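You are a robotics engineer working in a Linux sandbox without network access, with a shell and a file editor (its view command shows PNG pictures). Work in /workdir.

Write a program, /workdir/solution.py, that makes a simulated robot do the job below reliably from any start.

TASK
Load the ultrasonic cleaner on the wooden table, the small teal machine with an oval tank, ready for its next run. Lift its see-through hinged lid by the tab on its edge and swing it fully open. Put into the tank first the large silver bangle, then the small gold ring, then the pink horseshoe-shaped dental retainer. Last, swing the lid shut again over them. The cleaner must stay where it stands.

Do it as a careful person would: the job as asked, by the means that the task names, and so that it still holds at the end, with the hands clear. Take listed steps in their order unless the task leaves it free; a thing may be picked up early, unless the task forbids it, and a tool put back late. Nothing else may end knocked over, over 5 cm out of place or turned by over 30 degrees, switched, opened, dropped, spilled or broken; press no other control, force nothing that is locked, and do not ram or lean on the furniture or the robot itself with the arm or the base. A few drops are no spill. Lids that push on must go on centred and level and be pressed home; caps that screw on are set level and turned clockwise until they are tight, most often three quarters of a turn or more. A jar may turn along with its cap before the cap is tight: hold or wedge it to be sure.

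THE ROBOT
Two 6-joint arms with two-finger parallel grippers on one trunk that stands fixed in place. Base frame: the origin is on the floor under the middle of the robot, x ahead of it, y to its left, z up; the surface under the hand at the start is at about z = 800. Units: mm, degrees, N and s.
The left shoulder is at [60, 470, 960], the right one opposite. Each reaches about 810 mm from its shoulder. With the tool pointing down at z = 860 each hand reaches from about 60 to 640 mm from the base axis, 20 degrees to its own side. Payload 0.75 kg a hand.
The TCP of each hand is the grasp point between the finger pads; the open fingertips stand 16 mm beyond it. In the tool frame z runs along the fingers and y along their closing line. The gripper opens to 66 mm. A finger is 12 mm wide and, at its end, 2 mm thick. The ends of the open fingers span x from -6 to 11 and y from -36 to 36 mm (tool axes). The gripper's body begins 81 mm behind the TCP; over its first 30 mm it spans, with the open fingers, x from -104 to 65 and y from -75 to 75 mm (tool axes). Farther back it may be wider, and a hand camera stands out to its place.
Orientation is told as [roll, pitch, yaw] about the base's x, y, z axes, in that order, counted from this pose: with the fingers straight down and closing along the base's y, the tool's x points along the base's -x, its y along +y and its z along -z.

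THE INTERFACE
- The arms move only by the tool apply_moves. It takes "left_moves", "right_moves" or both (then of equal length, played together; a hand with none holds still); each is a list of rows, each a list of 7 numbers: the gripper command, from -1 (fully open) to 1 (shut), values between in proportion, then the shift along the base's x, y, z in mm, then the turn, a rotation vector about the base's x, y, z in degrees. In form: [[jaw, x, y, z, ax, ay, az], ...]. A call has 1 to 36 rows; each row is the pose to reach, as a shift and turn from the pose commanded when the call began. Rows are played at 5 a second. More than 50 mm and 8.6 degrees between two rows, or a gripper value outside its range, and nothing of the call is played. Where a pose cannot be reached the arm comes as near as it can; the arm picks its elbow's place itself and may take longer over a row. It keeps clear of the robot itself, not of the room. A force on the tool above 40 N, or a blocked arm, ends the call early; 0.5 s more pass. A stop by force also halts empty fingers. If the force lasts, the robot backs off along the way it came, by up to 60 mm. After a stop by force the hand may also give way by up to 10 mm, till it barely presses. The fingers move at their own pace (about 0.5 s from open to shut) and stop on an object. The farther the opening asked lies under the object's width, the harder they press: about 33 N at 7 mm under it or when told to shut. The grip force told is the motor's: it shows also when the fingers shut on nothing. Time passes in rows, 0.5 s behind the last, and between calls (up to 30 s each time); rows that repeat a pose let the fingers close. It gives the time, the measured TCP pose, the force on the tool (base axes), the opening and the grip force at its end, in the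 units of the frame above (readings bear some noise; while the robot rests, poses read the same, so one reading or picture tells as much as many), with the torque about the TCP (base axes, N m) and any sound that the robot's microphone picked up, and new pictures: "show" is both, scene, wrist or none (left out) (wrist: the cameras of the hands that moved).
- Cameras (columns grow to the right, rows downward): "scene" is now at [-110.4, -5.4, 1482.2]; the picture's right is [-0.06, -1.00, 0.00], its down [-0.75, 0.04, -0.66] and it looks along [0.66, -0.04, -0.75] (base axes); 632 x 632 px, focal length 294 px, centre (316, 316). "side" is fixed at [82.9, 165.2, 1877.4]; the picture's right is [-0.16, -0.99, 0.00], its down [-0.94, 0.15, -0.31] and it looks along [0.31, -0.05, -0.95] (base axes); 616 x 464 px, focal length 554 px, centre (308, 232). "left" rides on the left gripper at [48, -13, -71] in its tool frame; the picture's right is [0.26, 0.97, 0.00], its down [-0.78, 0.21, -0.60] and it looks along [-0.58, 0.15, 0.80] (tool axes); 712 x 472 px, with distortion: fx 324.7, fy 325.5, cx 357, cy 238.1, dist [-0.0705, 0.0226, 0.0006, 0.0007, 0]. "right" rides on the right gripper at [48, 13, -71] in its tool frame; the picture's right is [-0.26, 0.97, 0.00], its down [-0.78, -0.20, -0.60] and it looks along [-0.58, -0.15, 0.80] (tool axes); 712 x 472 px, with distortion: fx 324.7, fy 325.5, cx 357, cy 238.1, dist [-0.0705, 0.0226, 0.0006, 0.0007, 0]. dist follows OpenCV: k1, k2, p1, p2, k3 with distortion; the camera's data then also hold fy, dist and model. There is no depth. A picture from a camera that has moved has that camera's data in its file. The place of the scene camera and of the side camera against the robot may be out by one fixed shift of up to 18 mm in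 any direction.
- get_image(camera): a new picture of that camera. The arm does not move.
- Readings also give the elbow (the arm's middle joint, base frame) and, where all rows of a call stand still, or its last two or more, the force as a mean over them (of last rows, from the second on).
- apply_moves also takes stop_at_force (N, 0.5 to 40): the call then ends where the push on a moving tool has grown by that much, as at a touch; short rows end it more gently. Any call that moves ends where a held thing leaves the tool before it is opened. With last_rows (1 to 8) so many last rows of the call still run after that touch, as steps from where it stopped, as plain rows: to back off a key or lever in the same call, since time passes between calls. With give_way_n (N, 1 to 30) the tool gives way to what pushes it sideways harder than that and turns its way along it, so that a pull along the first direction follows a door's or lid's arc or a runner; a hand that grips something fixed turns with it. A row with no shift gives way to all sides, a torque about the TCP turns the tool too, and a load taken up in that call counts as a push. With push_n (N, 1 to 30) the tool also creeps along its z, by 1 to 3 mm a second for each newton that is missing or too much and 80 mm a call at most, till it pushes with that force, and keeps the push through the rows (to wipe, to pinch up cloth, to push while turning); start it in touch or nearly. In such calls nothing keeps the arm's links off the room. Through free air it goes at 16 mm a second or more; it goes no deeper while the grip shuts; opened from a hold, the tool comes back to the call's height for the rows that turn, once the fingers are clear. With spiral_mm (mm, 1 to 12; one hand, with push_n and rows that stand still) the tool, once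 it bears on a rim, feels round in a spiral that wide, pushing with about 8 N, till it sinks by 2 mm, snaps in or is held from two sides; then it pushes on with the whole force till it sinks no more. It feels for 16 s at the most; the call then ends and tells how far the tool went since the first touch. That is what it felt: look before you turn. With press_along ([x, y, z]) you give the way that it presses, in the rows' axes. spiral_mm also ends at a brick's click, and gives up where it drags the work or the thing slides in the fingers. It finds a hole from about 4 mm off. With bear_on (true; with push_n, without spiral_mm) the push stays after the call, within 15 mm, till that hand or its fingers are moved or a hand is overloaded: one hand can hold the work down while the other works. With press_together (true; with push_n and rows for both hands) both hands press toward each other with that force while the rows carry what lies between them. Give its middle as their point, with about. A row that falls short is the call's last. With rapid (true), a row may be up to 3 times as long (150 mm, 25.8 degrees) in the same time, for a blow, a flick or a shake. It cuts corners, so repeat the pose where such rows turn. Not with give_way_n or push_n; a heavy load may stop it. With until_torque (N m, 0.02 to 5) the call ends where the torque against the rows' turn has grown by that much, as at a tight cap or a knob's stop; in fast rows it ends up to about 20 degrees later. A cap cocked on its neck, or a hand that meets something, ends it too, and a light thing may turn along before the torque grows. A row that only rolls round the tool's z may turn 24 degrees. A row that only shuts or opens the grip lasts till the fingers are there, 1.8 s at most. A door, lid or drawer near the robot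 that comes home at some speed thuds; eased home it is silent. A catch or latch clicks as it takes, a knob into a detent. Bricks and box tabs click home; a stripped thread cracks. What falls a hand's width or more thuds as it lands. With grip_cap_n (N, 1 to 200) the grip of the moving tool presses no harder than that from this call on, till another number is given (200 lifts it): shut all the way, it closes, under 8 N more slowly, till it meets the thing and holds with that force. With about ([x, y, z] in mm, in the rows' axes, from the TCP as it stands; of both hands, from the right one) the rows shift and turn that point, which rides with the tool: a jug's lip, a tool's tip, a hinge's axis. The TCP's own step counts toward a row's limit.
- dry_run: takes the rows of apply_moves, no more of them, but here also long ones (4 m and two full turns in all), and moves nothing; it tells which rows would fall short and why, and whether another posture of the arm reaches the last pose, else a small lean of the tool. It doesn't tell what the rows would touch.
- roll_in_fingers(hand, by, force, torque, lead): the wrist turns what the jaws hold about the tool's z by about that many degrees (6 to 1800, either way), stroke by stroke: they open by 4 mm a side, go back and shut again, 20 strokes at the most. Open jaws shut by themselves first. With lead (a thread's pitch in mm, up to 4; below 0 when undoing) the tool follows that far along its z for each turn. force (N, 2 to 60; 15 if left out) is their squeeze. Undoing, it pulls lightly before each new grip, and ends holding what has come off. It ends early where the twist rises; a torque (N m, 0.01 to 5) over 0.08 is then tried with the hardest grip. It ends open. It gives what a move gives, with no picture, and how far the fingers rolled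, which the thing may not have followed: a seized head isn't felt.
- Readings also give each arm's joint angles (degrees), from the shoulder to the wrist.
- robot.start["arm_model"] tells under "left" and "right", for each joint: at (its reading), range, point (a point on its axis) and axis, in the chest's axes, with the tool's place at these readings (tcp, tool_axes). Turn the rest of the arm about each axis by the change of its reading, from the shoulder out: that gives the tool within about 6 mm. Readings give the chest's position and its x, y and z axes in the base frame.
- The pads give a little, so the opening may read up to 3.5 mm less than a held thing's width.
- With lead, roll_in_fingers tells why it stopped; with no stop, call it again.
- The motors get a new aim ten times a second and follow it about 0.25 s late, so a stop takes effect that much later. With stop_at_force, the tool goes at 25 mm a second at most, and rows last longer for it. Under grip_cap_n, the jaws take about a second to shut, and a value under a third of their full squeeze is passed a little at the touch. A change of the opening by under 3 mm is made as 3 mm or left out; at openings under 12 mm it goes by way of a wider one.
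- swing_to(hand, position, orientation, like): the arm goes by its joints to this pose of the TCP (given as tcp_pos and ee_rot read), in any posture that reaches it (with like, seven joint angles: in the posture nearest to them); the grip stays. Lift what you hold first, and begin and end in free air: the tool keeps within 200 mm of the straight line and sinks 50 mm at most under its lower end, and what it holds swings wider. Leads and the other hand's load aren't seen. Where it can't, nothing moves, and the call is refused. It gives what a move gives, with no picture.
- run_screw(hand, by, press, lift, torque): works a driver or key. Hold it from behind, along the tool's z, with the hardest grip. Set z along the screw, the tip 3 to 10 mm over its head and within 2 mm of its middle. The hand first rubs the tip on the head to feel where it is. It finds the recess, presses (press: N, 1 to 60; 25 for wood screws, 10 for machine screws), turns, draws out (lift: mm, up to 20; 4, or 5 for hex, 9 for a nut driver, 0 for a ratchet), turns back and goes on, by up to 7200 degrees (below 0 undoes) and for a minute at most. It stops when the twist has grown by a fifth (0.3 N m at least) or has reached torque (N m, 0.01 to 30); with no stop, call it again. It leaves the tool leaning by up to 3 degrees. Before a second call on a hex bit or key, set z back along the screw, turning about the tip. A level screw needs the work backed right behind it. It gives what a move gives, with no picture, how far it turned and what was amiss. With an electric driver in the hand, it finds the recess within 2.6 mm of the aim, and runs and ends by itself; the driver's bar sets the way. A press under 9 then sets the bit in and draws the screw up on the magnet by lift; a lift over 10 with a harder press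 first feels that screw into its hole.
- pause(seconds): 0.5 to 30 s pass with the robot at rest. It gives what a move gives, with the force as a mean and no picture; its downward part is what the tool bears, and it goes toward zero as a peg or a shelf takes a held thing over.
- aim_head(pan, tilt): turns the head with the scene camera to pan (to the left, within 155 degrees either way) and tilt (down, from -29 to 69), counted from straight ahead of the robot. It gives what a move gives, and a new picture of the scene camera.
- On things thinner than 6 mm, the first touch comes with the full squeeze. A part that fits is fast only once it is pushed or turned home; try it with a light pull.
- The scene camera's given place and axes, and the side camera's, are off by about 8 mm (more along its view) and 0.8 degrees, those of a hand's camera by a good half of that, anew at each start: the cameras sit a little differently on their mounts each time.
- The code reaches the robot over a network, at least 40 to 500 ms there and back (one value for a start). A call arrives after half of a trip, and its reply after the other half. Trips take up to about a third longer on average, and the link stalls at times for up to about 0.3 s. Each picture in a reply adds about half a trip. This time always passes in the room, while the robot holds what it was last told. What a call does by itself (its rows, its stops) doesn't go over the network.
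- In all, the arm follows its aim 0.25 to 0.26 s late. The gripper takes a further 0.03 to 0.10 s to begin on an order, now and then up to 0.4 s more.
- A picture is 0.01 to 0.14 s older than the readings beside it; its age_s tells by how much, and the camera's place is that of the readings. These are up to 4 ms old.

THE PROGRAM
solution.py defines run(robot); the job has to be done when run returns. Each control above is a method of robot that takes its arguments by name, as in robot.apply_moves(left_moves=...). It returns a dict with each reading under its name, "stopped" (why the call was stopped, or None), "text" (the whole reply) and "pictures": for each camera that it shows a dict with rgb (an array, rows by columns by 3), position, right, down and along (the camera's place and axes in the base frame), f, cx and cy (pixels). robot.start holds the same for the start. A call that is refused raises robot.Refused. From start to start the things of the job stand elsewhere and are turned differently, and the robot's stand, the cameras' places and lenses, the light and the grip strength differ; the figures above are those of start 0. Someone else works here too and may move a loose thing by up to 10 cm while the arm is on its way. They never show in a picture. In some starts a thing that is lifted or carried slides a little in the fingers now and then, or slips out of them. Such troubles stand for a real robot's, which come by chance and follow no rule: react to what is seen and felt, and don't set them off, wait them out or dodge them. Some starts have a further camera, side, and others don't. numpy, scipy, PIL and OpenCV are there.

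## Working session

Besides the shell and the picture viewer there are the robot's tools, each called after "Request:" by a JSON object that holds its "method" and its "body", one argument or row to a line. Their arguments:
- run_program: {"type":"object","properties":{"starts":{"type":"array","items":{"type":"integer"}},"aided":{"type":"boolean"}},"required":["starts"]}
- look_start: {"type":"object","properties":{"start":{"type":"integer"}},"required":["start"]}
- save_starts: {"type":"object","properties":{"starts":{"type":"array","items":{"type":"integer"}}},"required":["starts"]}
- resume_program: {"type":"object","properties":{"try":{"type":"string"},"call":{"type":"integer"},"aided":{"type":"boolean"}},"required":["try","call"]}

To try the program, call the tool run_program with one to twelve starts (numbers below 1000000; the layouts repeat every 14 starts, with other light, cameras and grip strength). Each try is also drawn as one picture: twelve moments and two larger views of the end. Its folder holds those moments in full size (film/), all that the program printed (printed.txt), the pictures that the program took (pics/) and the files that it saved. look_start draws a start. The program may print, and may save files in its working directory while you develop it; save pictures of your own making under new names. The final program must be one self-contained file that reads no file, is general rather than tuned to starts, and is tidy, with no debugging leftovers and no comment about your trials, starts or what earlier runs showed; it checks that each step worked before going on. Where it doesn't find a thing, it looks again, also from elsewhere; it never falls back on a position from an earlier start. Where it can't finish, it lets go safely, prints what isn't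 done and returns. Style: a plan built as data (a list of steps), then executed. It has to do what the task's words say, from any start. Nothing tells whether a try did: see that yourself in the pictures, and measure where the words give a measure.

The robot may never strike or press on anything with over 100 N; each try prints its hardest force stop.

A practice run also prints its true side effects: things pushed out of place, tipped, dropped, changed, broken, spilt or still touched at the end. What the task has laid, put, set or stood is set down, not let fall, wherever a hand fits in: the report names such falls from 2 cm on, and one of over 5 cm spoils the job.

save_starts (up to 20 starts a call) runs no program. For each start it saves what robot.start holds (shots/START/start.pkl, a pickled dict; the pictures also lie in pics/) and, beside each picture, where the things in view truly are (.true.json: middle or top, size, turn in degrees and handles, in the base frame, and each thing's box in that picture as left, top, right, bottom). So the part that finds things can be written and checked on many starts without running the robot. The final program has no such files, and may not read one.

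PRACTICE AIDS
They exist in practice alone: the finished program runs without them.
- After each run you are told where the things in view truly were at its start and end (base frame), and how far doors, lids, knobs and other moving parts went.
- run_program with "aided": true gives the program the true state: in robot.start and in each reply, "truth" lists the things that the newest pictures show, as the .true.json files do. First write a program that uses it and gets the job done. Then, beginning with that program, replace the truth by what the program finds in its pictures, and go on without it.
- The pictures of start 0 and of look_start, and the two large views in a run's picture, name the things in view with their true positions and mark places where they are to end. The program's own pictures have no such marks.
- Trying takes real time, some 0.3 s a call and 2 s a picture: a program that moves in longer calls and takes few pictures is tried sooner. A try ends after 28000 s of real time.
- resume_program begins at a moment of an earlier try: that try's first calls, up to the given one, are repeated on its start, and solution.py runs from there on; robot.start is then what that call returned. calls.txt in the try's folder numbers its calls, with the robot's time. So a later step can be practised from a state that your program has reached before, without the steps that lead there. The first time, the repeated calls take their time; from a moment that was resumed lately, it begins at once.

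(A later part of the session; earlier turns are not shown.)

Request:
{"method": "run_program", "body": {
  "starts": [700005,700006,700007,700008,700009,840005,840006,840007,840008,840009,840010,840013],
  "aided": false
}}

```text
start 700005: the program ran to its end; ended at 475 s after 179 calls; force stops 0; side effects: none; picture: runs/061_start700005/film.png
truly, at the start (base frame, mm): ultrasonic cleaner lid middle [430.0, -8.0, 915.0], turned to -0.0 degrees (shut 0.0, open 100.0); silver bangle middle [426.0, -211.0, 803.0], turned -58.0 degrees; ultrasonic cleaner middle [431.0, -21.0, 856.0], turned 4.0 degrees; gold ring middle [509.0, -165.0, 802.0], turned -107.0 degrees; dental retainer middle [524.0, 224.0, 805.0], turned -74.0 degrees; ultrasonic start button middle [480.0, -83.0, 860.0], slid to -0.0 (shut 0.0, open 4.0)
truly, at the end (base frame, mm): ultrasonic cleaner lid middle [432.0, -8.0, 915.0], turned to -0.0 degrees (shut 0.0, open 100.0); silver bangle middle [461.0, 0.0, 864.0], turned 62.0 degrees; ultrasonic cleaner middle [433.0, -21.0, 856.0], turned 3.0 degrees; gold ring middle [464.0, -6.0, 863.0], turned -131.0 degrees; dental retainer middle [406.0, -15.0, 866.0], turned -78.0 degrees
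truly, parts that move: ultrasonic cleaner lid turns from 0 (shut) to 100 (open) degrees: -0 at the start, -0 to 100 on the way, -0 at the end; ultrasonic start button slides from 0 (shut) to 4 (open) mm: -0 at the start, -0 to -0 on the way, -0 at the end
Done: find the cleaner
Done: swing the lid fully open
Done: put the silver bangle into the tank
Done: put the gold ring into the tank
Done: put the dental retainer into the tank
Done: swing the lid shut
Done: take the hands clear

start 700006: the program ran to its end; ended at 528 s after 211 calls; force stops 0; side effects: none; picture: runs/061_start700006/film.png
truly, at the start (base frame, mm): ultrasonic cleaner lid middle [496.0, 64.0, 915.0], turned to -0.0 degrees (shut 0.0, open 100.0); silver bangle middle [531.0, -194.0, 803.0], turned -53.0 degrees; ultrasonic cleaner middle [497.0, 51.0, 856.0], turned -1.0 degrees; gold ring middle [442.0, -73.0, 802.0], turned -171.0 degrees; dental retainer middle [573.0, 205.0, 805.0], turned -53.0 degrees; ultrasonic start button middle [540.0, -15.0, 861.0], slid to -0.0 (shut 0.0, open 4.0)
truly, at the end (base frame, mm): ultrasonic cleaner lid middle [498.0, 65.0, 915.0], turned to -0.0 degrees (shut 0.0, open 100.0); silver bangle middle [506.0, 81.0, 865.0], turned 14.0 degrees; ultrasonic cleaner middle [498.0, 52.0, 856.0], turned -1.0 degrees; gold ring middle [508.0, 82.0, 863.0], turned -165.0 degrees; dental retainer middle [469.0, 54.0, 869.0], turned -151.0 degrees
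truly, parts that move: ultrasonic cleaner lid turns from 0 (shut) to 100 (open) degrees: -0 at the start, -0 to 100 on the way, -0 at the end; ultrasonic start button slides from 0 (shut) to 4 (open) mm: -0 at the start, -0 to -0 on the way, -0 at the end
Done: find the cleaner
Done: swing the lid fully open
Done: put the silver bangle into the tank
Done: put the gold ring into the tank
Done: put the dental retainer into the tank
Done: swing the lid shut
Done: take the hands clear

start 700007: the program ran to its end; ended at 405 s after 166 calls; force stops 0; side effects: none; picture: runs/061_start700007/film.png
truly, at the start (base frame, mm): ultrasonic cleaner lid middle [463.0, 47.0, 914.0], turned to -0.0 degrees (shut 0.0, open 100.0); silver bangle middle [462.0, -159.0, 803.0], turned 78.0 degrees; ultrasonic cleaner middle [455.0, 57.0, 855.0], turned -141.0 degrees; gold ring middle [616.0, -234.0, 802.0], turned -66.0 degrees; dental retainer middle [522.0, 263.0, 805.0], turned -81.0 degrees; ultrasonic start button middle [379.0, 79.0, 859.0], slid to -0.0 (shut 0.0, open 4.0)
truly, at the end (base frame, mm): ultrasonic cleaner lid middle [462.0, 48.0, 914.0], turned to -0.0 degrees (shut 0.0, open 100.0); silver bangle middle [444.0, 30.0, 863.0], turned -22.0 degrees; ultrasonic cleaner middle [454.0, 58.0, 855.0], turned -141.0 degrees; gold ring middle [440.0, 27.0, 862.0], turned -71.0 degrees; dental retainer middle [481.0, 68.0, 865.0], turned -31.0 degrees
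truly, parts that move: ultrasonic cleaner lid turns from 0 (shut) to 100 (open) degrees: -0 at the start, -0 to 100 on the way, -0 at the end; ultrasonic start button slides from 0 (shut) to 4 (open) mm: -0 at the start, -0 to -0 on the way, -0 at the end
Done: find the cleaner
Done: swing the lid fully open
Done: put the silver bangle into the tank
Done: put the gold ring into the tank
Done: put the dental retainer into the tank
Done: swing the lid shut
Done: take the hands clear

start 700008: the program ran to its end; ended at 531 s after 214 calls; force stops 0; side effects: none; picture: runs/061_start700008/film.png
truly, at the start (base frame, mm): ultrasonic cleaner lid middle [473.0, 20.0, 914.0], turned to -0.0 degrees (shut 0.0, open 100.0); silver bangle middle [493.0, -149.0, 803.0], turned -139.0 degrees; ultrasonic cleaner middle [486.0, 19.0, 855.0], turned 88.0 degrees; gold ring middle [584.0, -231.0, 802.0], turned 45.0 degrees; dental retainer middle [367.0, 203.0, 805.0], turned -9.0 degrees; ultrasonic cleaner cord middle [367.0, 50.0, 824.0]; ultrasonic cleaner plug middle [389.0, 132.0, 821.0], turned 0.0 degrees; ultrasonic start button middle [553.0, 62.0, 859.0], slid to -0.0 (shut 0.0, open 4.0)
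truly, at the end (base frame, mm): ultrasonic cleaner lid middle [472.0, 19.0, 915.0], turned to 0.2 degrees (shut 0.0, open 100.0); silver bangle middle [476.0, -11.0, 863.0], turned 61.0 degrees; ultrasonic cleaner middle [485.0, 19.0, 855.0], turned 87.0 degrees; gold ring middle [484.0, -2.0, 862.0], turned 104.0 degrees; dental retainer middle [477.0, 53.0, 865.0], turned -145.0 degrees
truly, parts that move: ultrasonic cleaner lid turns from 0 (shut) to 100 (open) degrees: -0 at the start, -0 to 100 on the way, 0.2 at the end; ultrasonic start button slides from 0 (shut) to 4 (open) mm: -0 at the start, -0 to -0 on the way, -0 at the end
Done: find the cleaner
Done: swing the lid fully open
Done: put the silver bangle into the tank
Done: put the gold ring into the tank
Done: put the dental retainer into the tank
Done: swing the lid shut
Done: take the hands clear

start 700009: the program ran to its end; ended at 468 s after 195 calls; force stops 0; side effects: none; picture: runs/061_start700009/film.png
truly, at the start (base frame, mm): ultrasonic cleaner lid middle [391.0, 108.0, 915.0], turned to -0.0 degrees (shut 0.0, open 100.0); silver bangle middle [370.0, -189.0, 803.0], turned -120.0 degrees; ultrasonic cleaner middle [392.0, 96.0, 856.0], turned 1.0 degrees; gold ring middle [576.0, -116.0, 802.0], turned 82.0 degrees; dental retainer middle [398.0, 239.0, 805.0], turned -56.0 degrees; ultrasonic start button middle [438.0, 32.0, 859.0], slid to -0.0 (shut 0.0, open 4.0); ultrasonic cleaner plug middle [471.0, 240.0, 821.0], turned 0.0 degrees; ultrasonic cleaner cord middle [473.0, 157.0, 812.0]
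truly, at the end (base frame, mm): ultrasonic cleaner lid middle [391.0, 109.0, 916.0], turned to 0.4 degrees (shut 0.0, open 100.0); silver bangle middle [360.0, 116.0, 864.0], turned 114.0 degrees; ultrasonic cleaner middle [392.0, 96.0, 856.0], turned 1.0 degrees; gold ring middle [400.0, 136.0, 863.0], turned 99.0 degrees; dental retainer middle [435.0, 107.0, 866.0], turned 120.0 degrees; ultrasonic cleaner plug middle [471.0, 240.0, 821.0], turned 0.0 degrees
truly, parts that move: ultrasonic cleaner lid turns from 0 (shut) to 100 (open) degrees: -0 at the start, -0 to 99.9 on the way, 0.4 at the end; ultrasonic start button slides from 0 (shut) to 4 (open) mm: -0 at the start, -0 to -0 on the way, -0 at the end
Done: find the cleaner
Done: swing the lid fully open
Done: put the silver bangle into the tank
Trouble: the fingers did not close on the gold ring
Done: put the gold ring into the tank
Done: put the dental retainer into the tank
Done: swing the lid shut
Done: take the hands clear

start 840005: the program ran to its end; ended at 405 s after 158 calls; force stops 0; side effects: none; picture: runs/061_start840005/film.png
truly, at the start (base frame, mm): ultrasonic cleaner lid middle [430.0, -8.0, 915.0], turned to -0.0 degrees (shut 0.0, open 100.0); silver bangle middle [426.0, -211.0, 803.0], turned -58.0 degrees; ultrasonic cleaner middle [431.0, -21.0, 856.0], turned 4.0 degrees; gold ring middle [509.0, -165.0, 802.0], turned -107.0 degrees; dental retainer middle [524.0, 224.0, 805.0], turned -74.0 degrees; ultrasonic start button middle [480.0, -83.0, 860.0], slid to -0.0 (shut 0.0, open 4.0); ultrasonic cleaner cord middle [557.0, 4.0, 804.0]
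truly, at the end (base frame, mm): ultrasonic cleaner lid middle [434.0, -8.0, 915.0], turned to -0.0 degrees (shut 0.0, open 100.0); silver bangle middle [462.0, -2.0, 864.0], turned 64.0 degrees; ultrasonic cleaner middle [435.0, -21.0, 856.0], turned 3.0 degrees; gold ring middle [463.0, -7.0, 863.0], turned -130.0 degrees; dental retainer middle [399.0, -11.0, 866.0], turned -75.0 degrees
truly, parts that move: ultrasonic cleaner lid turns from 0 (shut) to 100 (open) degrees: -0 at the start, -0 to 100 on the way, -0 at the end; ultrasonic start button slides from 0 (shut) to 4 (open) mm: -0 at the start, -0 to -0 on the way, -0 at the end
Done: find the cleaner
Done: swing the lid fully open
Done: put the silver bangle into the tank
Done: put the gold ring into the tank
Done: put the dental retainer into the tank
Done: swing the lid shut
Done: take the hands clear

start 840006: the program ran to its end; ended at 631 s after 252 calls; force stops 0; side effects: none; picture: runs/061_start840006/film.png
truly, at the start (base frame, mm): ultrasonic cleaner lid middle [496.0, 64.0, 915.0], turned to -0.0 degrees (shut 0.0, open 100.0); silver bangle middle [531.0, -194.0, 803.0], turned -53.0 degrees; ultrasonic cleaner middle [497.0, 51.0, 856.0], turned -1.0 degrees; gold ring middle [442.0, -73.0, 802.0], turned -171.0 degrees; dental retainer middle [573.0, 205.0, 805.0], turned -53.0 degrees; ultrasonic start button middle [540.0, -15.0, 861.0], slid to -0.0 (shut 0.0, open 4.0); ultrasonic cleaner cord middle [565.0, 90.0, 809.0]; ultrasonic cleaner plug middle [614.0, 150.0, 821.0], turned -4.0 degrees
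truly, at the end (base frame, mm): ultrasonic cleaner lid middle [498.0, 65.0, 915.0], turned to -0.0 degrees (shut 0.0, open 100.0); silver bangle middle [468.0, 76.0, 864.0], turned 88.0 degrees; ultrasonic cleaner middle [499.0, 52.0, 856.0], turned -1.0 degrees; gold ring middle [512.0, 100.0, 863.0], turned 120.0 degrees; dental retainer middle [511.0, 54.0, 866.0], turned -122.0 degrees
truly, parts that move: ultrasonic cleaner lid turns from 0 (shut) to 100 (open) degrees: -0 at the start, -0 to 100 on the way, -0 at the end; ultrasonic start button slides from 0 (shut) to 4 (open) mm: -0 at the start, -0 to -0 on the way, -0 at the end
Done: find the cleaner
Done: swing the lid fully open
Done: put the silver bangle into the tank
Done: put the gold ring into the tank
Done: put the dental retainer into the tank
Trouble: the cleaner did not look as expected
Done: swing the lid shut
Done: take the hands clear

start 840007: the program ran to its end; ended at 397 s after 168 calls; force stops 0; side effects: none; picture: runs/061_start840007/film.png
truly, at the start (base frame, mm): ultrasonic cleaner lid middle [463.0, 47.0, 914.0], turned to -0.0 degrees (shut 0.0, open 100.0); silver bangle middle [462.0, -159.0, 803.0], turned 78.0 degrees; ultrasonic cleaner middle [455.0, 57.0, 855.0], turned -141.0 degrees; gold ring middle [616.0, -234.0, 802.0], turned -66.0 degrees; dental retainer middle [522.0, 263.0, 805.0], turned -81.0 degrees; ultrasonic start button middle [379.0, 79.0, 859.0], slid to -0.0 (shut 0.0, open 4.0)
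truly, at the end (base frame, mm): ultrasonic cleaner lid middle [462.0, 46.0, 914.0], turned to -0.0 degrees (shut 0.0, open 100.0); silver bangle middle [444.0, 33.0, 863.0], turned -15.0 degrees; ultrasonic cleaner middle [454.0, 56.0, 855.0], turned -141.0 degrees; gold ring middle [450.0, 29.0, 862.0], turned -67.0 degrees; dental retainer middle [496.0, 57.0, 865.0], turned 76.0 degrees
truly, parts that move: ultrasonic cleaner lid turns from 0 (shut) to 100 (open) degrees: -0 at the start, -0 to 100 on the way, -0 at the end; ultrasonic start button slides from 0 (shut) to 4 (open) mm: -0 at the start, -0 to -0 on the way, -0 at the end
Done: find the cleaner
Done: swing the lid fully open
Done: put the silver bangle into the tank
Done: put the gold ring into the tank
Done: put the dental retainer into the tank
Done: swing the lid shut
Done: take the hands clear

start 840008: the program ran to its end; ended at 436 s after 192 calls; force stops 0; side effects: none; picture: runs/061_start840008/film.png
truly, at the start (base frame, mm): ultrasonic cleaner lid middle [473.0, 20.0, 914.0], turned to -0.0 degrees (shut 0.0, open 100.0); silver bangle middle [493.0, -149.0, 803.0], turned -139.0 degrees; ultrasonic cleaner middle [486.0, 19.0, 855.0], turned 88.0 degrees; gold ring middle [584.0, -231.0, 802.0], turned 45.0 degrees; dental retainer middle [367.0, 203.0, 805.0], turned -9.0 degrees; ultrasonic cleaner cord middle [367.0, 50.0, 824.0]; ultrasonic cleaner plug middle [389.0, 132.0, 821.0], turned 0.0 degrees; ultrasonic start button middle [553.0, 62.0, 859.0], slid to -0.0 (shut 0.0, open 4.0)
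truly, at the end (base frame, mm): ultrasonic cleaner lid middle [468.0, 16.0, 914.0], turned to -0.0 degrees (shut 0.0, open 100.0); silver bangle middle [473.0, -13.0, 863.0], turned 132.0 degrees; ultrasonic cleaner middle [481.0, 15.0, 855.0], turned 88.0 degrees; gold ring middle [469.0, -16.0, 862.0], turned 66.0 degrees; dental retainer middle [477.0, 36.0, 868.0], turned -86.0 degrees
truly, parts that move: ultrasonic cleaner lid turns from 0 (shut) to 100 (open) degrees: -0 at the start, -0 to 100 on the way, -0 at the end; ultrasonic start button slides from 0 (shut) to 4 (open) mm: -0 at the start, -0 to -0 on the way, -0 at the end
Done: find the cleaner
Done: swing the lid fully open
Done: put the silver bangle into the tank
Done: put the gold ring into the tank
Done: put the dental retainer into the tank
Done: swing the lid shut
Done: take the hands clear

start 840009: the program ran to its end; ended at 382 s after 170 calls; force stops 1, the hardest at 40 N; side effects: none; picture: runs/061_start840009/film.png
truly, at the start (base frame, mm): ultrasonic cleaner lid middle [391.0, 108.0, 915.0], turned to -0.0 degrees (shut 0.0, open 100.0); silver bangle middle [370.0, -189.0, 803.0], turned -120.0 degrees; ultrasonic cleaner middle [392.0, 96.0, 856.0], turned 1.0 degrees; gold ring middle [576.0, -116.0, 802.0], turned 82.0 degrees; dental retainer middle [398.0, 239.0, 805.0], turned -56.0 degrees; ultrasonic start button middle [438.0, 32.0, 859.0], slid to -0.0 (shut 0.0, open 4.0); ultrasonic cleaner plug middle [471.0, 240.0, 821.0], turned 0.0 degrees; ultrasonic cleaner cord middle [473.0, 157.0, 812.0]
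truly, at the end (base frame, mm): ultrasonic cleaner lid middle [392.0, 108.0, 915.0], turned to -0.0 degrees (shut 0.0, open 100.0); silver bangle middle [359.0, 117.0, 864.0], turned 178.0 degrees; ultrasonic cleaner middle [392.0, 96.0, 856.0], turned 1.0 degrees; gold ring middle [405.0, 133.0, 863.0], turned 102.0 degrees; dental retainer middle [433.0, 106.0, 866.0], turned 109.0 degrees; ultrasonic cleaner plug middle [471.0, 240.0, 821.0], turned 0.0 degrees
truly, parts that move: ultrasonic cleaner lid turns from 0 (shut) to 100 (open) degrees: -0 at the start, -0 to 99.4 on the way, -0 at the end; ultrasonic start button slides from 0 (shut) to 4 (open) mm: -0 at the start, -0 to -0 on the way, -0 at the end
Done: find the cleaner
Done: swing the lid fully open
Done: put the silver bangle into the tank
Done: put the gold ring into the tank
Done: put the dental retainer into the tank
Done: swing the lid shut
Done: take the hands clear

start 840010: the program ran to its end; ended at 595 s after 202 calls; force stops 0; side effects: none; picture: runs/061_start840010/film.png
truly, at the start (base frame, mm): ultrasonic cleaner lid middle [475.0, 36.0, 917.0], turned to -0.0 degrees (shut 0.0, open 100.0); silver bangle middle [418.0, -160.0, 803.0], turned -102.0 degrees; ultrasonic cleaner middle [475.0, 26.0, 857.0], turned 4.0 degrees; gold ring middle [540.0, -236.0, 802.0], turned -33.0 degrees; dental retainer middle [378.0, 203.0, 805.0], turned -22.0 degrees; ultrasonic start button middle [524.0, -37.0, 858.0], slid to -0.0 (shut 0.0, open 4.0)
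truly, at the end (base frame, mm): ultrasonic cleaner lid middle [475.0, 36.0, 917.0], turned to -0.0 degrees (shut 0.0, open 100.0); silver bangle middle [452.0, 48.0, 867.0], turned 136.0 degrees; ultrasonic cleaner middle [476.0, 25.0, 857.0], turned 4.0 degrees; gold ring middle [453.0, 39.0, 865.0], turned -1.0 degrees; dental retainer middle [502.0, 26.0, 867.0], turned -117.0 degrees
truly, parts that move: ultrasonic cleaner lid turns from 0 (shut) to 100 (open) degrees: -0 at the start, -0 to 99.4 on the way, -0 at the end; ultrasonic start button slides from 0 (shut) to 4 (open) mm: -0 at the start, -0 to -0 on the way, -0 at the end
Done: find the cleaner
Done: swing the lid fully open
Done: put the silver bangle into the tank
Done: put the gold ring into the tank
Done: put the dental retainer into the tank
Done: swing the lid shut
Done: take the hands clear

start 840013: the program ran to its end; ended at 421 s after 177 calls; force stops 0; side effects: none; picture: runs/061_start840013/film.png
truly, at the start (base frame, mm): ultrasonic cleaner lid middle [396.0, 44.0, 915.0], turned to -0.0 degrees (shut 0.0, open 100.0); silver bangle middle [365.0, -262.0, 803.0], turned -19.0 degrees; ultrasonic cleaner middle [397.0, 32.0, 856.0], turned 3.0 degrees; gold ring middle [477.0, -269.0, 802.0], turned 52.0 degrees; dental retainer middle [620.0, 234.0, 805.0], turned 30.0 degrees; ultrasonic start button middle [446.0, -30.0, 859.0], slid to -0.0 (shut 0.0, open 4.0); ultrasonic cleaner plug middle [473.0, 178.0, 821.0], turned 1.0 degrees; ultrasonic cleaner cord middle [475.0, 95.0, 812.0]
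truly, at the end (base frame, mm): ultrasonic cleaner lid middle [396.0, 45.0, 915.0], turned to -0.0 degrees (shut 0.0, open 100.0); silver bangle middle [360.0, 49.0, 864.0], turned -164.0 degrees; ultrasonic cleaner middle [397.0, 33.0, 856.0], turned 3.0 degrees; gold ring middle [406.0, 70.0, 863.0], turned -1.0 degrees; dental retainer middle [441.0, 46.0, 866.0], turned 123.0 degrees
truly, parts that move: ultrasonic cleaner lid turns from 0 (shut) to 100 (open) degrees: -0 at the start, -0 to 100 on the way, -0 at the end; ultrasonic start button slides from 0 (shut) to 4 (open) mm: -0 at the start, -0 to -0 on the way, -0 at the end
Done: find the cleaner
Done: swing the lid fully open
Done: put the silver bangle into the tank
Done: put the gold ring into the tank
Done: put the dental retainer into the tank
Done: swing the lid shut
Done: take the hands clear
```

```bash
cd /workdir; ls runs/060_start567892/pics | grep png | tr '\n' ' '; ls runs/060_start70012/pics | grep png | tr '\n' ' '
```

```text
000_left.png 000_right.png 000_scene.png 000_side.png 008_scene.png 012_left.png 016_left.png 021_left.png 029_right.png 034_right.png 039_right.png 041_right.png 056_right.png 060_right.png 067_left.png 069_left.png 093_left.png 097_left.png 102_right.png 107_right.png 109_right.png 117_right.png 123_right.png 126_right.png 131_right.png 133_right.png 137_right.png 139_right.png 146_right.png 152_right.png 154_right.png 159_right.png 164_left.png 167_left.png 170_left.png 178_left.png 186_left.png 189_left.png 193_left.png 199_left.png 202_left.png 218_left.png 225_right.png 227_right.png 230_right.png 236_left.png 242_right.png 244_right.png 256_right.png 261_right.png 000_left.png 000_right.png 000_scene.png 000_side.png 007_scene.png 010_left.png 012_left.png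 016_left.png 019_left.png 021_left.png 047_left.png 054_right.png 058_right.png 061_right.png 065_right.png 067_right.png 077_right.png 085_right.png 087_right.png 092_right.png 097_right.png 103_right.png 106_right.png 114_right.png 124_right.png 126_right.png 132_right.png 138_left.png 144_left.png 146_left.png 155_left.png 164_left.png 166_left.png 171_left.png 174_left.png 176_left.png 198_left.png 
```

```bash
cd /workdir; cmp solution.py dev/final_v1.py && echo same; ls runs/061_start840009 runs/061_start700009; for s in 840009 700009; do echo == $s; grep -v "apply_moves$" runs/061_start$s/calls.txt | cut -c1-200; ls runs/061_start$s/pics | grep png | tr '\n' ' '; echo; done
python3 - <<'E'
import cv2,numpy as np
f=['runs/060_start70012/pics/171_left.png','runs/060_start70012/pics/198_left.png','runs/060_start567892/pics/193_left.png','runs/060_start567892/pics/261_right.png']
im=[cv2.imread(x) for x in f]
cv2.imwrite('v/final_check.png',np.vstack([np.hstack(im[:2]),np.hstack(im[2:])]))
E
```

```text
same
runs/061_start700009:
calls.txt
film
film.png
pics
printed.txt
solution.py

runs/061_start840009:
calls.txt
film
film.png
pics
printed.txt
solution.py
== 840009
1 0.8 s swing_to
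2 1.6 s swing_to
6 21.5 s aim_head
105 234.3 s swing_to
000_left.png 000_right.png 000_scene.png 000_side.png 009_scene.png 012_left.png 014_left.png 018_left.png 021_left.png 024_left.png 052_left.png 056_left.png 062_right.png 066_right.png 070_right.png 075_right.png 078_right.png 086_right.png 093_right.png 095_right.png 101_right.png 105_right.png 110_right.png 113_right.png 121_right.png 126_right.png 128_right.png 136_right.png 142_left.png 148_left.png 150_left.png 160_left.png 168_left.png 173_left.png 178_left.png 182_left.png 184_left.png 203_left.png 
== 700009
1 0.9 s swing_to
2 1.8 s swing_to
4 10.2 s aim_head
000_left.png 000_right.png 000_scene.png 000_side.png 005_scene.png 008_left.png 010_left.png 014_left.png 018_left.png 022_left.png 047_left.png 051_left.png 057_right.png 061_right.png 065_right.png 070_right.png 073_right.png 081_right.png 088_right.png 090_right.png 095_right.png 098_right.png 103_right.png 105_right.png 117_right.png 128_left.png 132_left.png 137_right.png 143_right.png 145_right.png 154_right.png 158_right.png 161_right.png 165_right.png 171_left.png 177_left.png 179_left.png 188_left.png 197_left.png 200_left.png 204_left.png 210_left.png 212_left.png 232_left.png 
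```

View /workdir/runs/061_start840009/film.png

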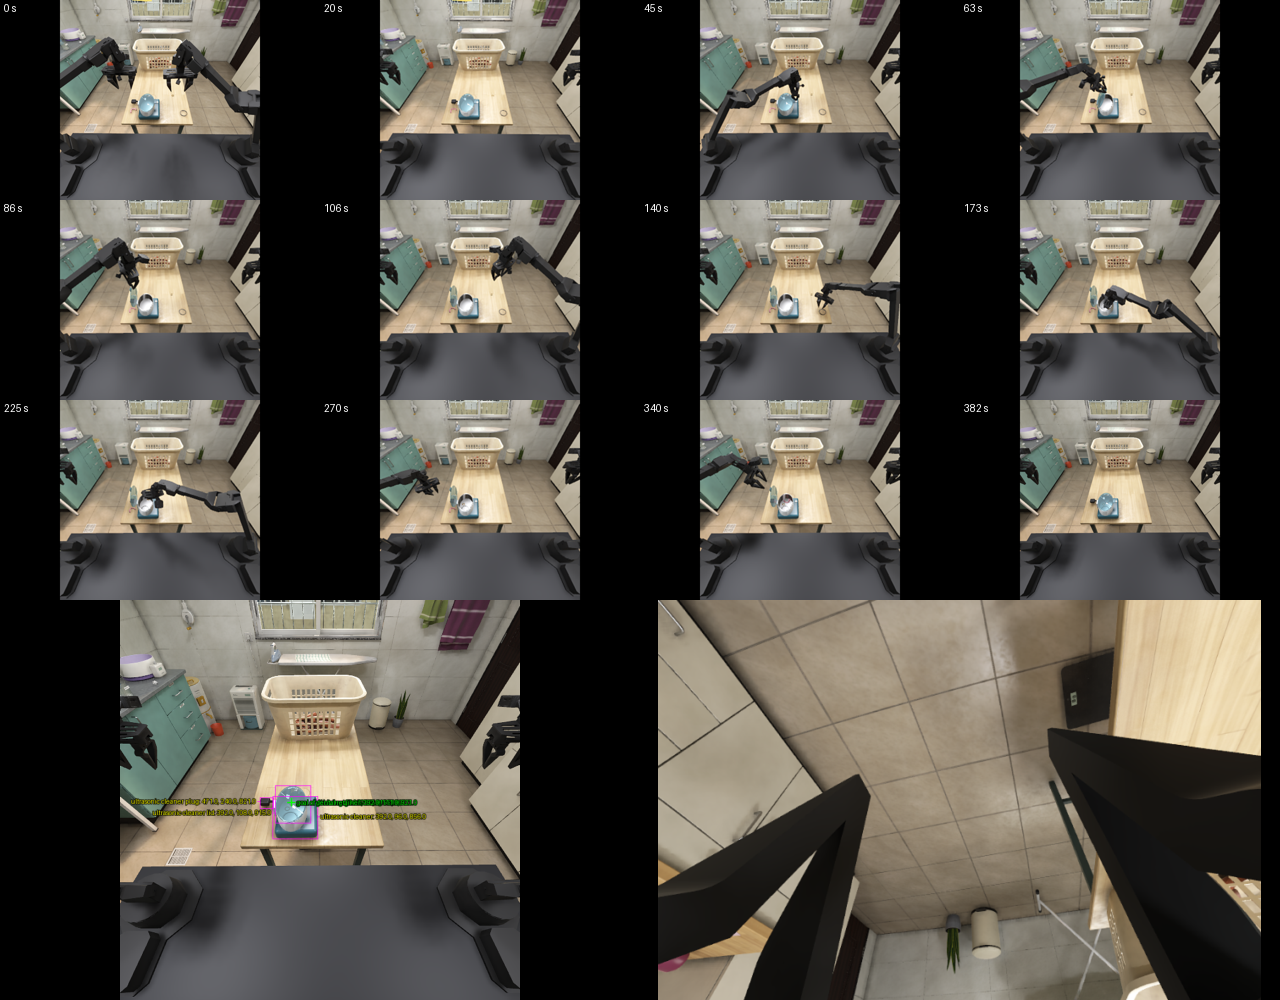

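View /workdir/v/final_check.png

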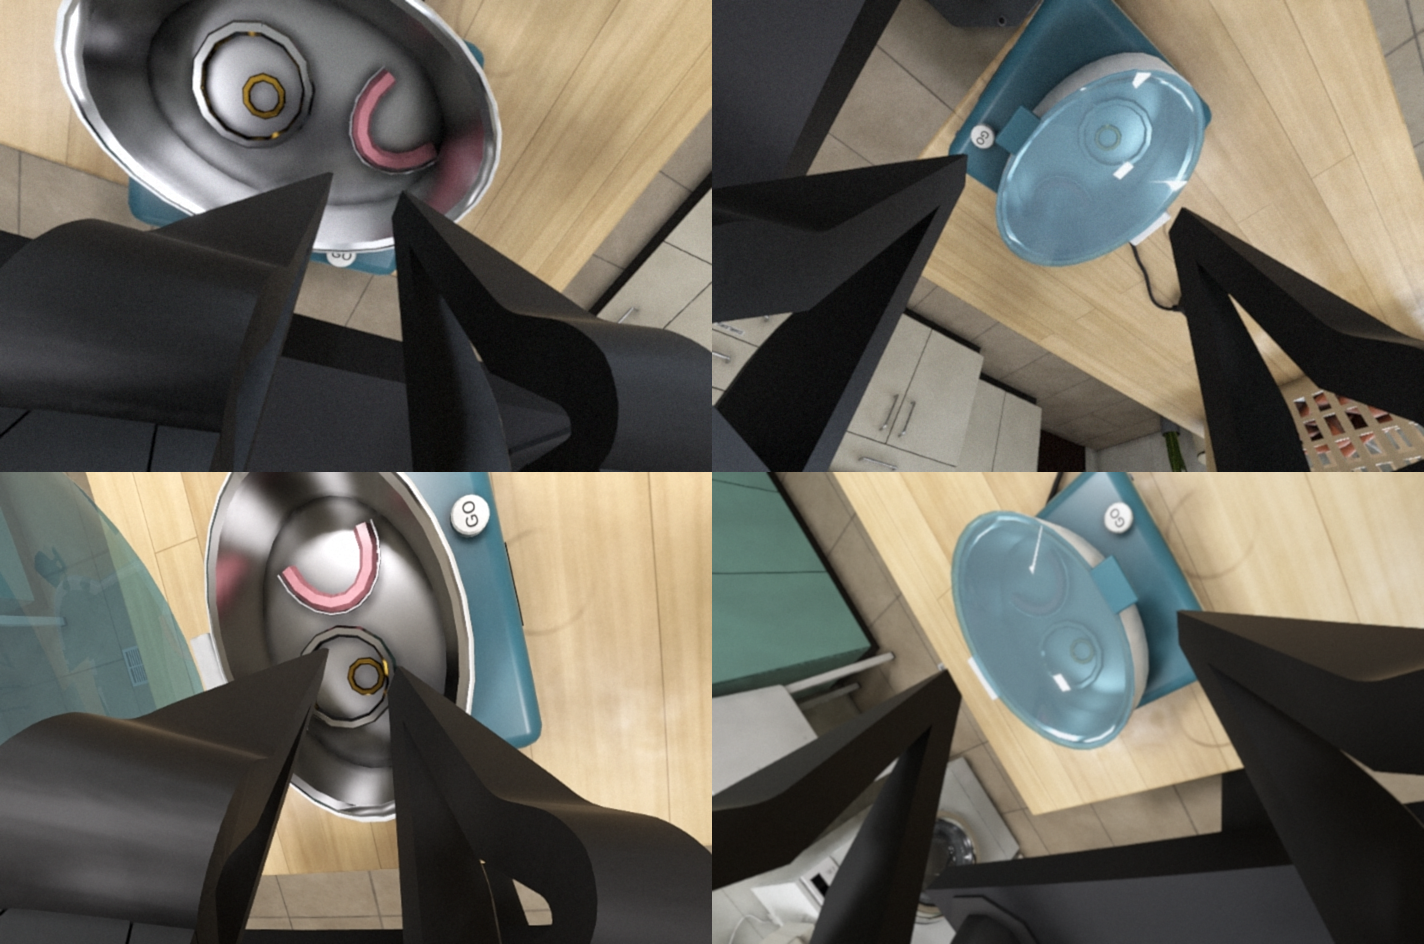

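```bash
cd /workdir; sed -n 96,112p runs/061_start840009/calls.txt; python3 - <<'E'
import cv2,numpy as np
f=['runs/061_start840009/pics/128_right.png','runs/061_start840009/pics/136_right.png','runs/061_start700009/pics/105_right.png','runs/061_start700009/pics/117_right.png']
im=[cv2.imread(x) for x in f]
cv2.imwrite('v/final_check2.png',np.vstack([np.hstack(im[:2]),np.hstack(im[2:])]))
E
```

```text
96 217.1 s apply_moves
97 219.0 s apply_moves
98 225.0 s apply_moves
99 225.8 s apply_moves
100 227.6 s apply_moves
101 228.4 s apply_moves
102 231.0 s apply_moves
103 232.4 s apply_moves
104 233.6 s apply_moves
105 234.3 s swing_to
106 242.1 s apply_moves
107 243.9 s apply_moves
108 244.6 s apply_moves
109 248.9 s apply_moves
110 252.9 s apply_moves
111 255.6 s apply_moves
112 260.2 s apply_moves
```

View /workdir/v/final_check2.png

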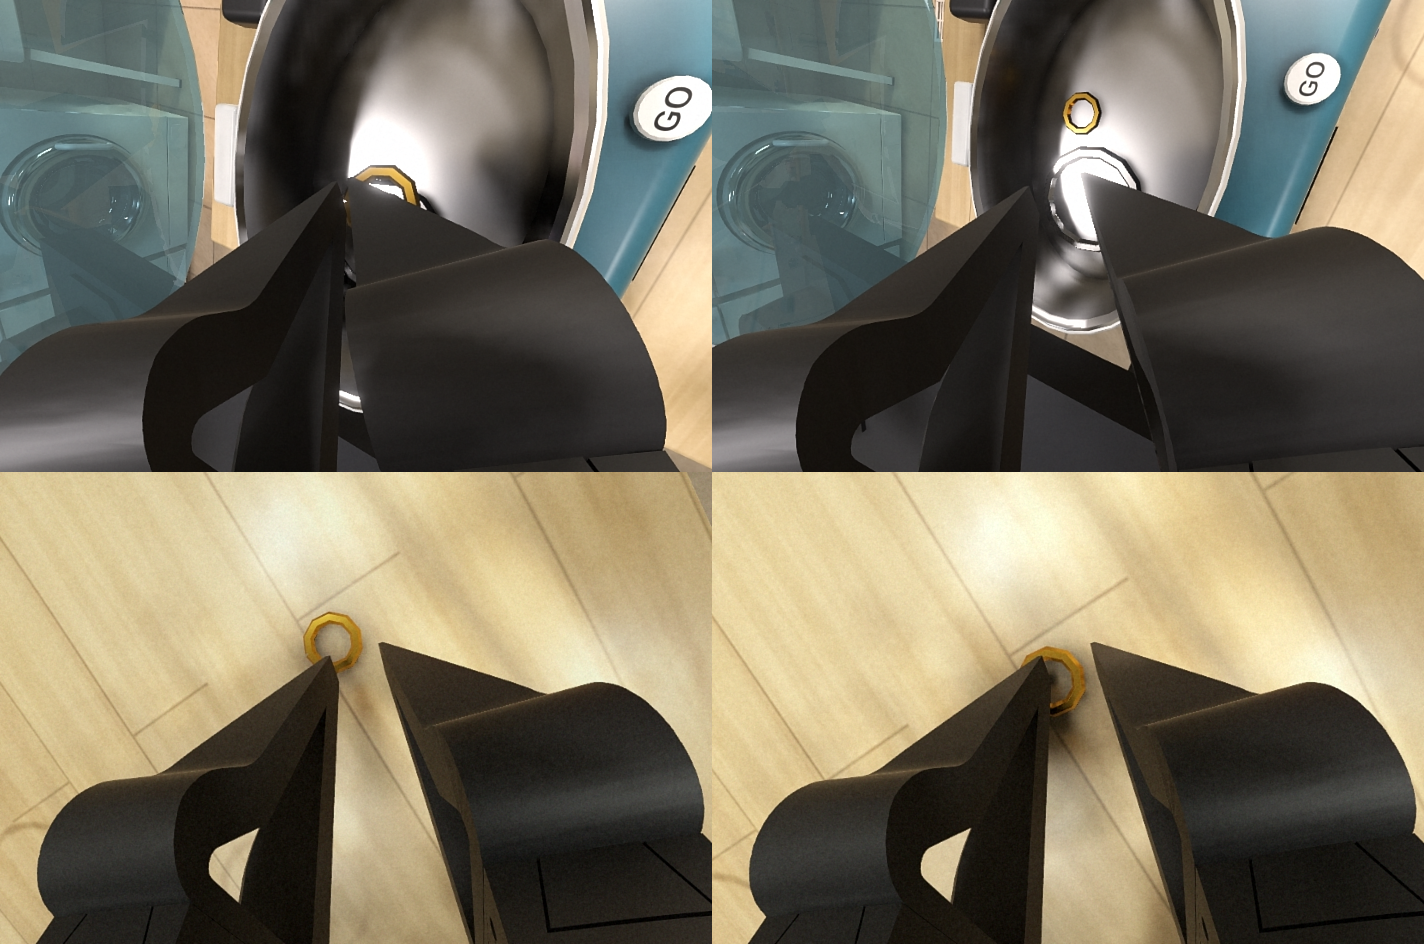

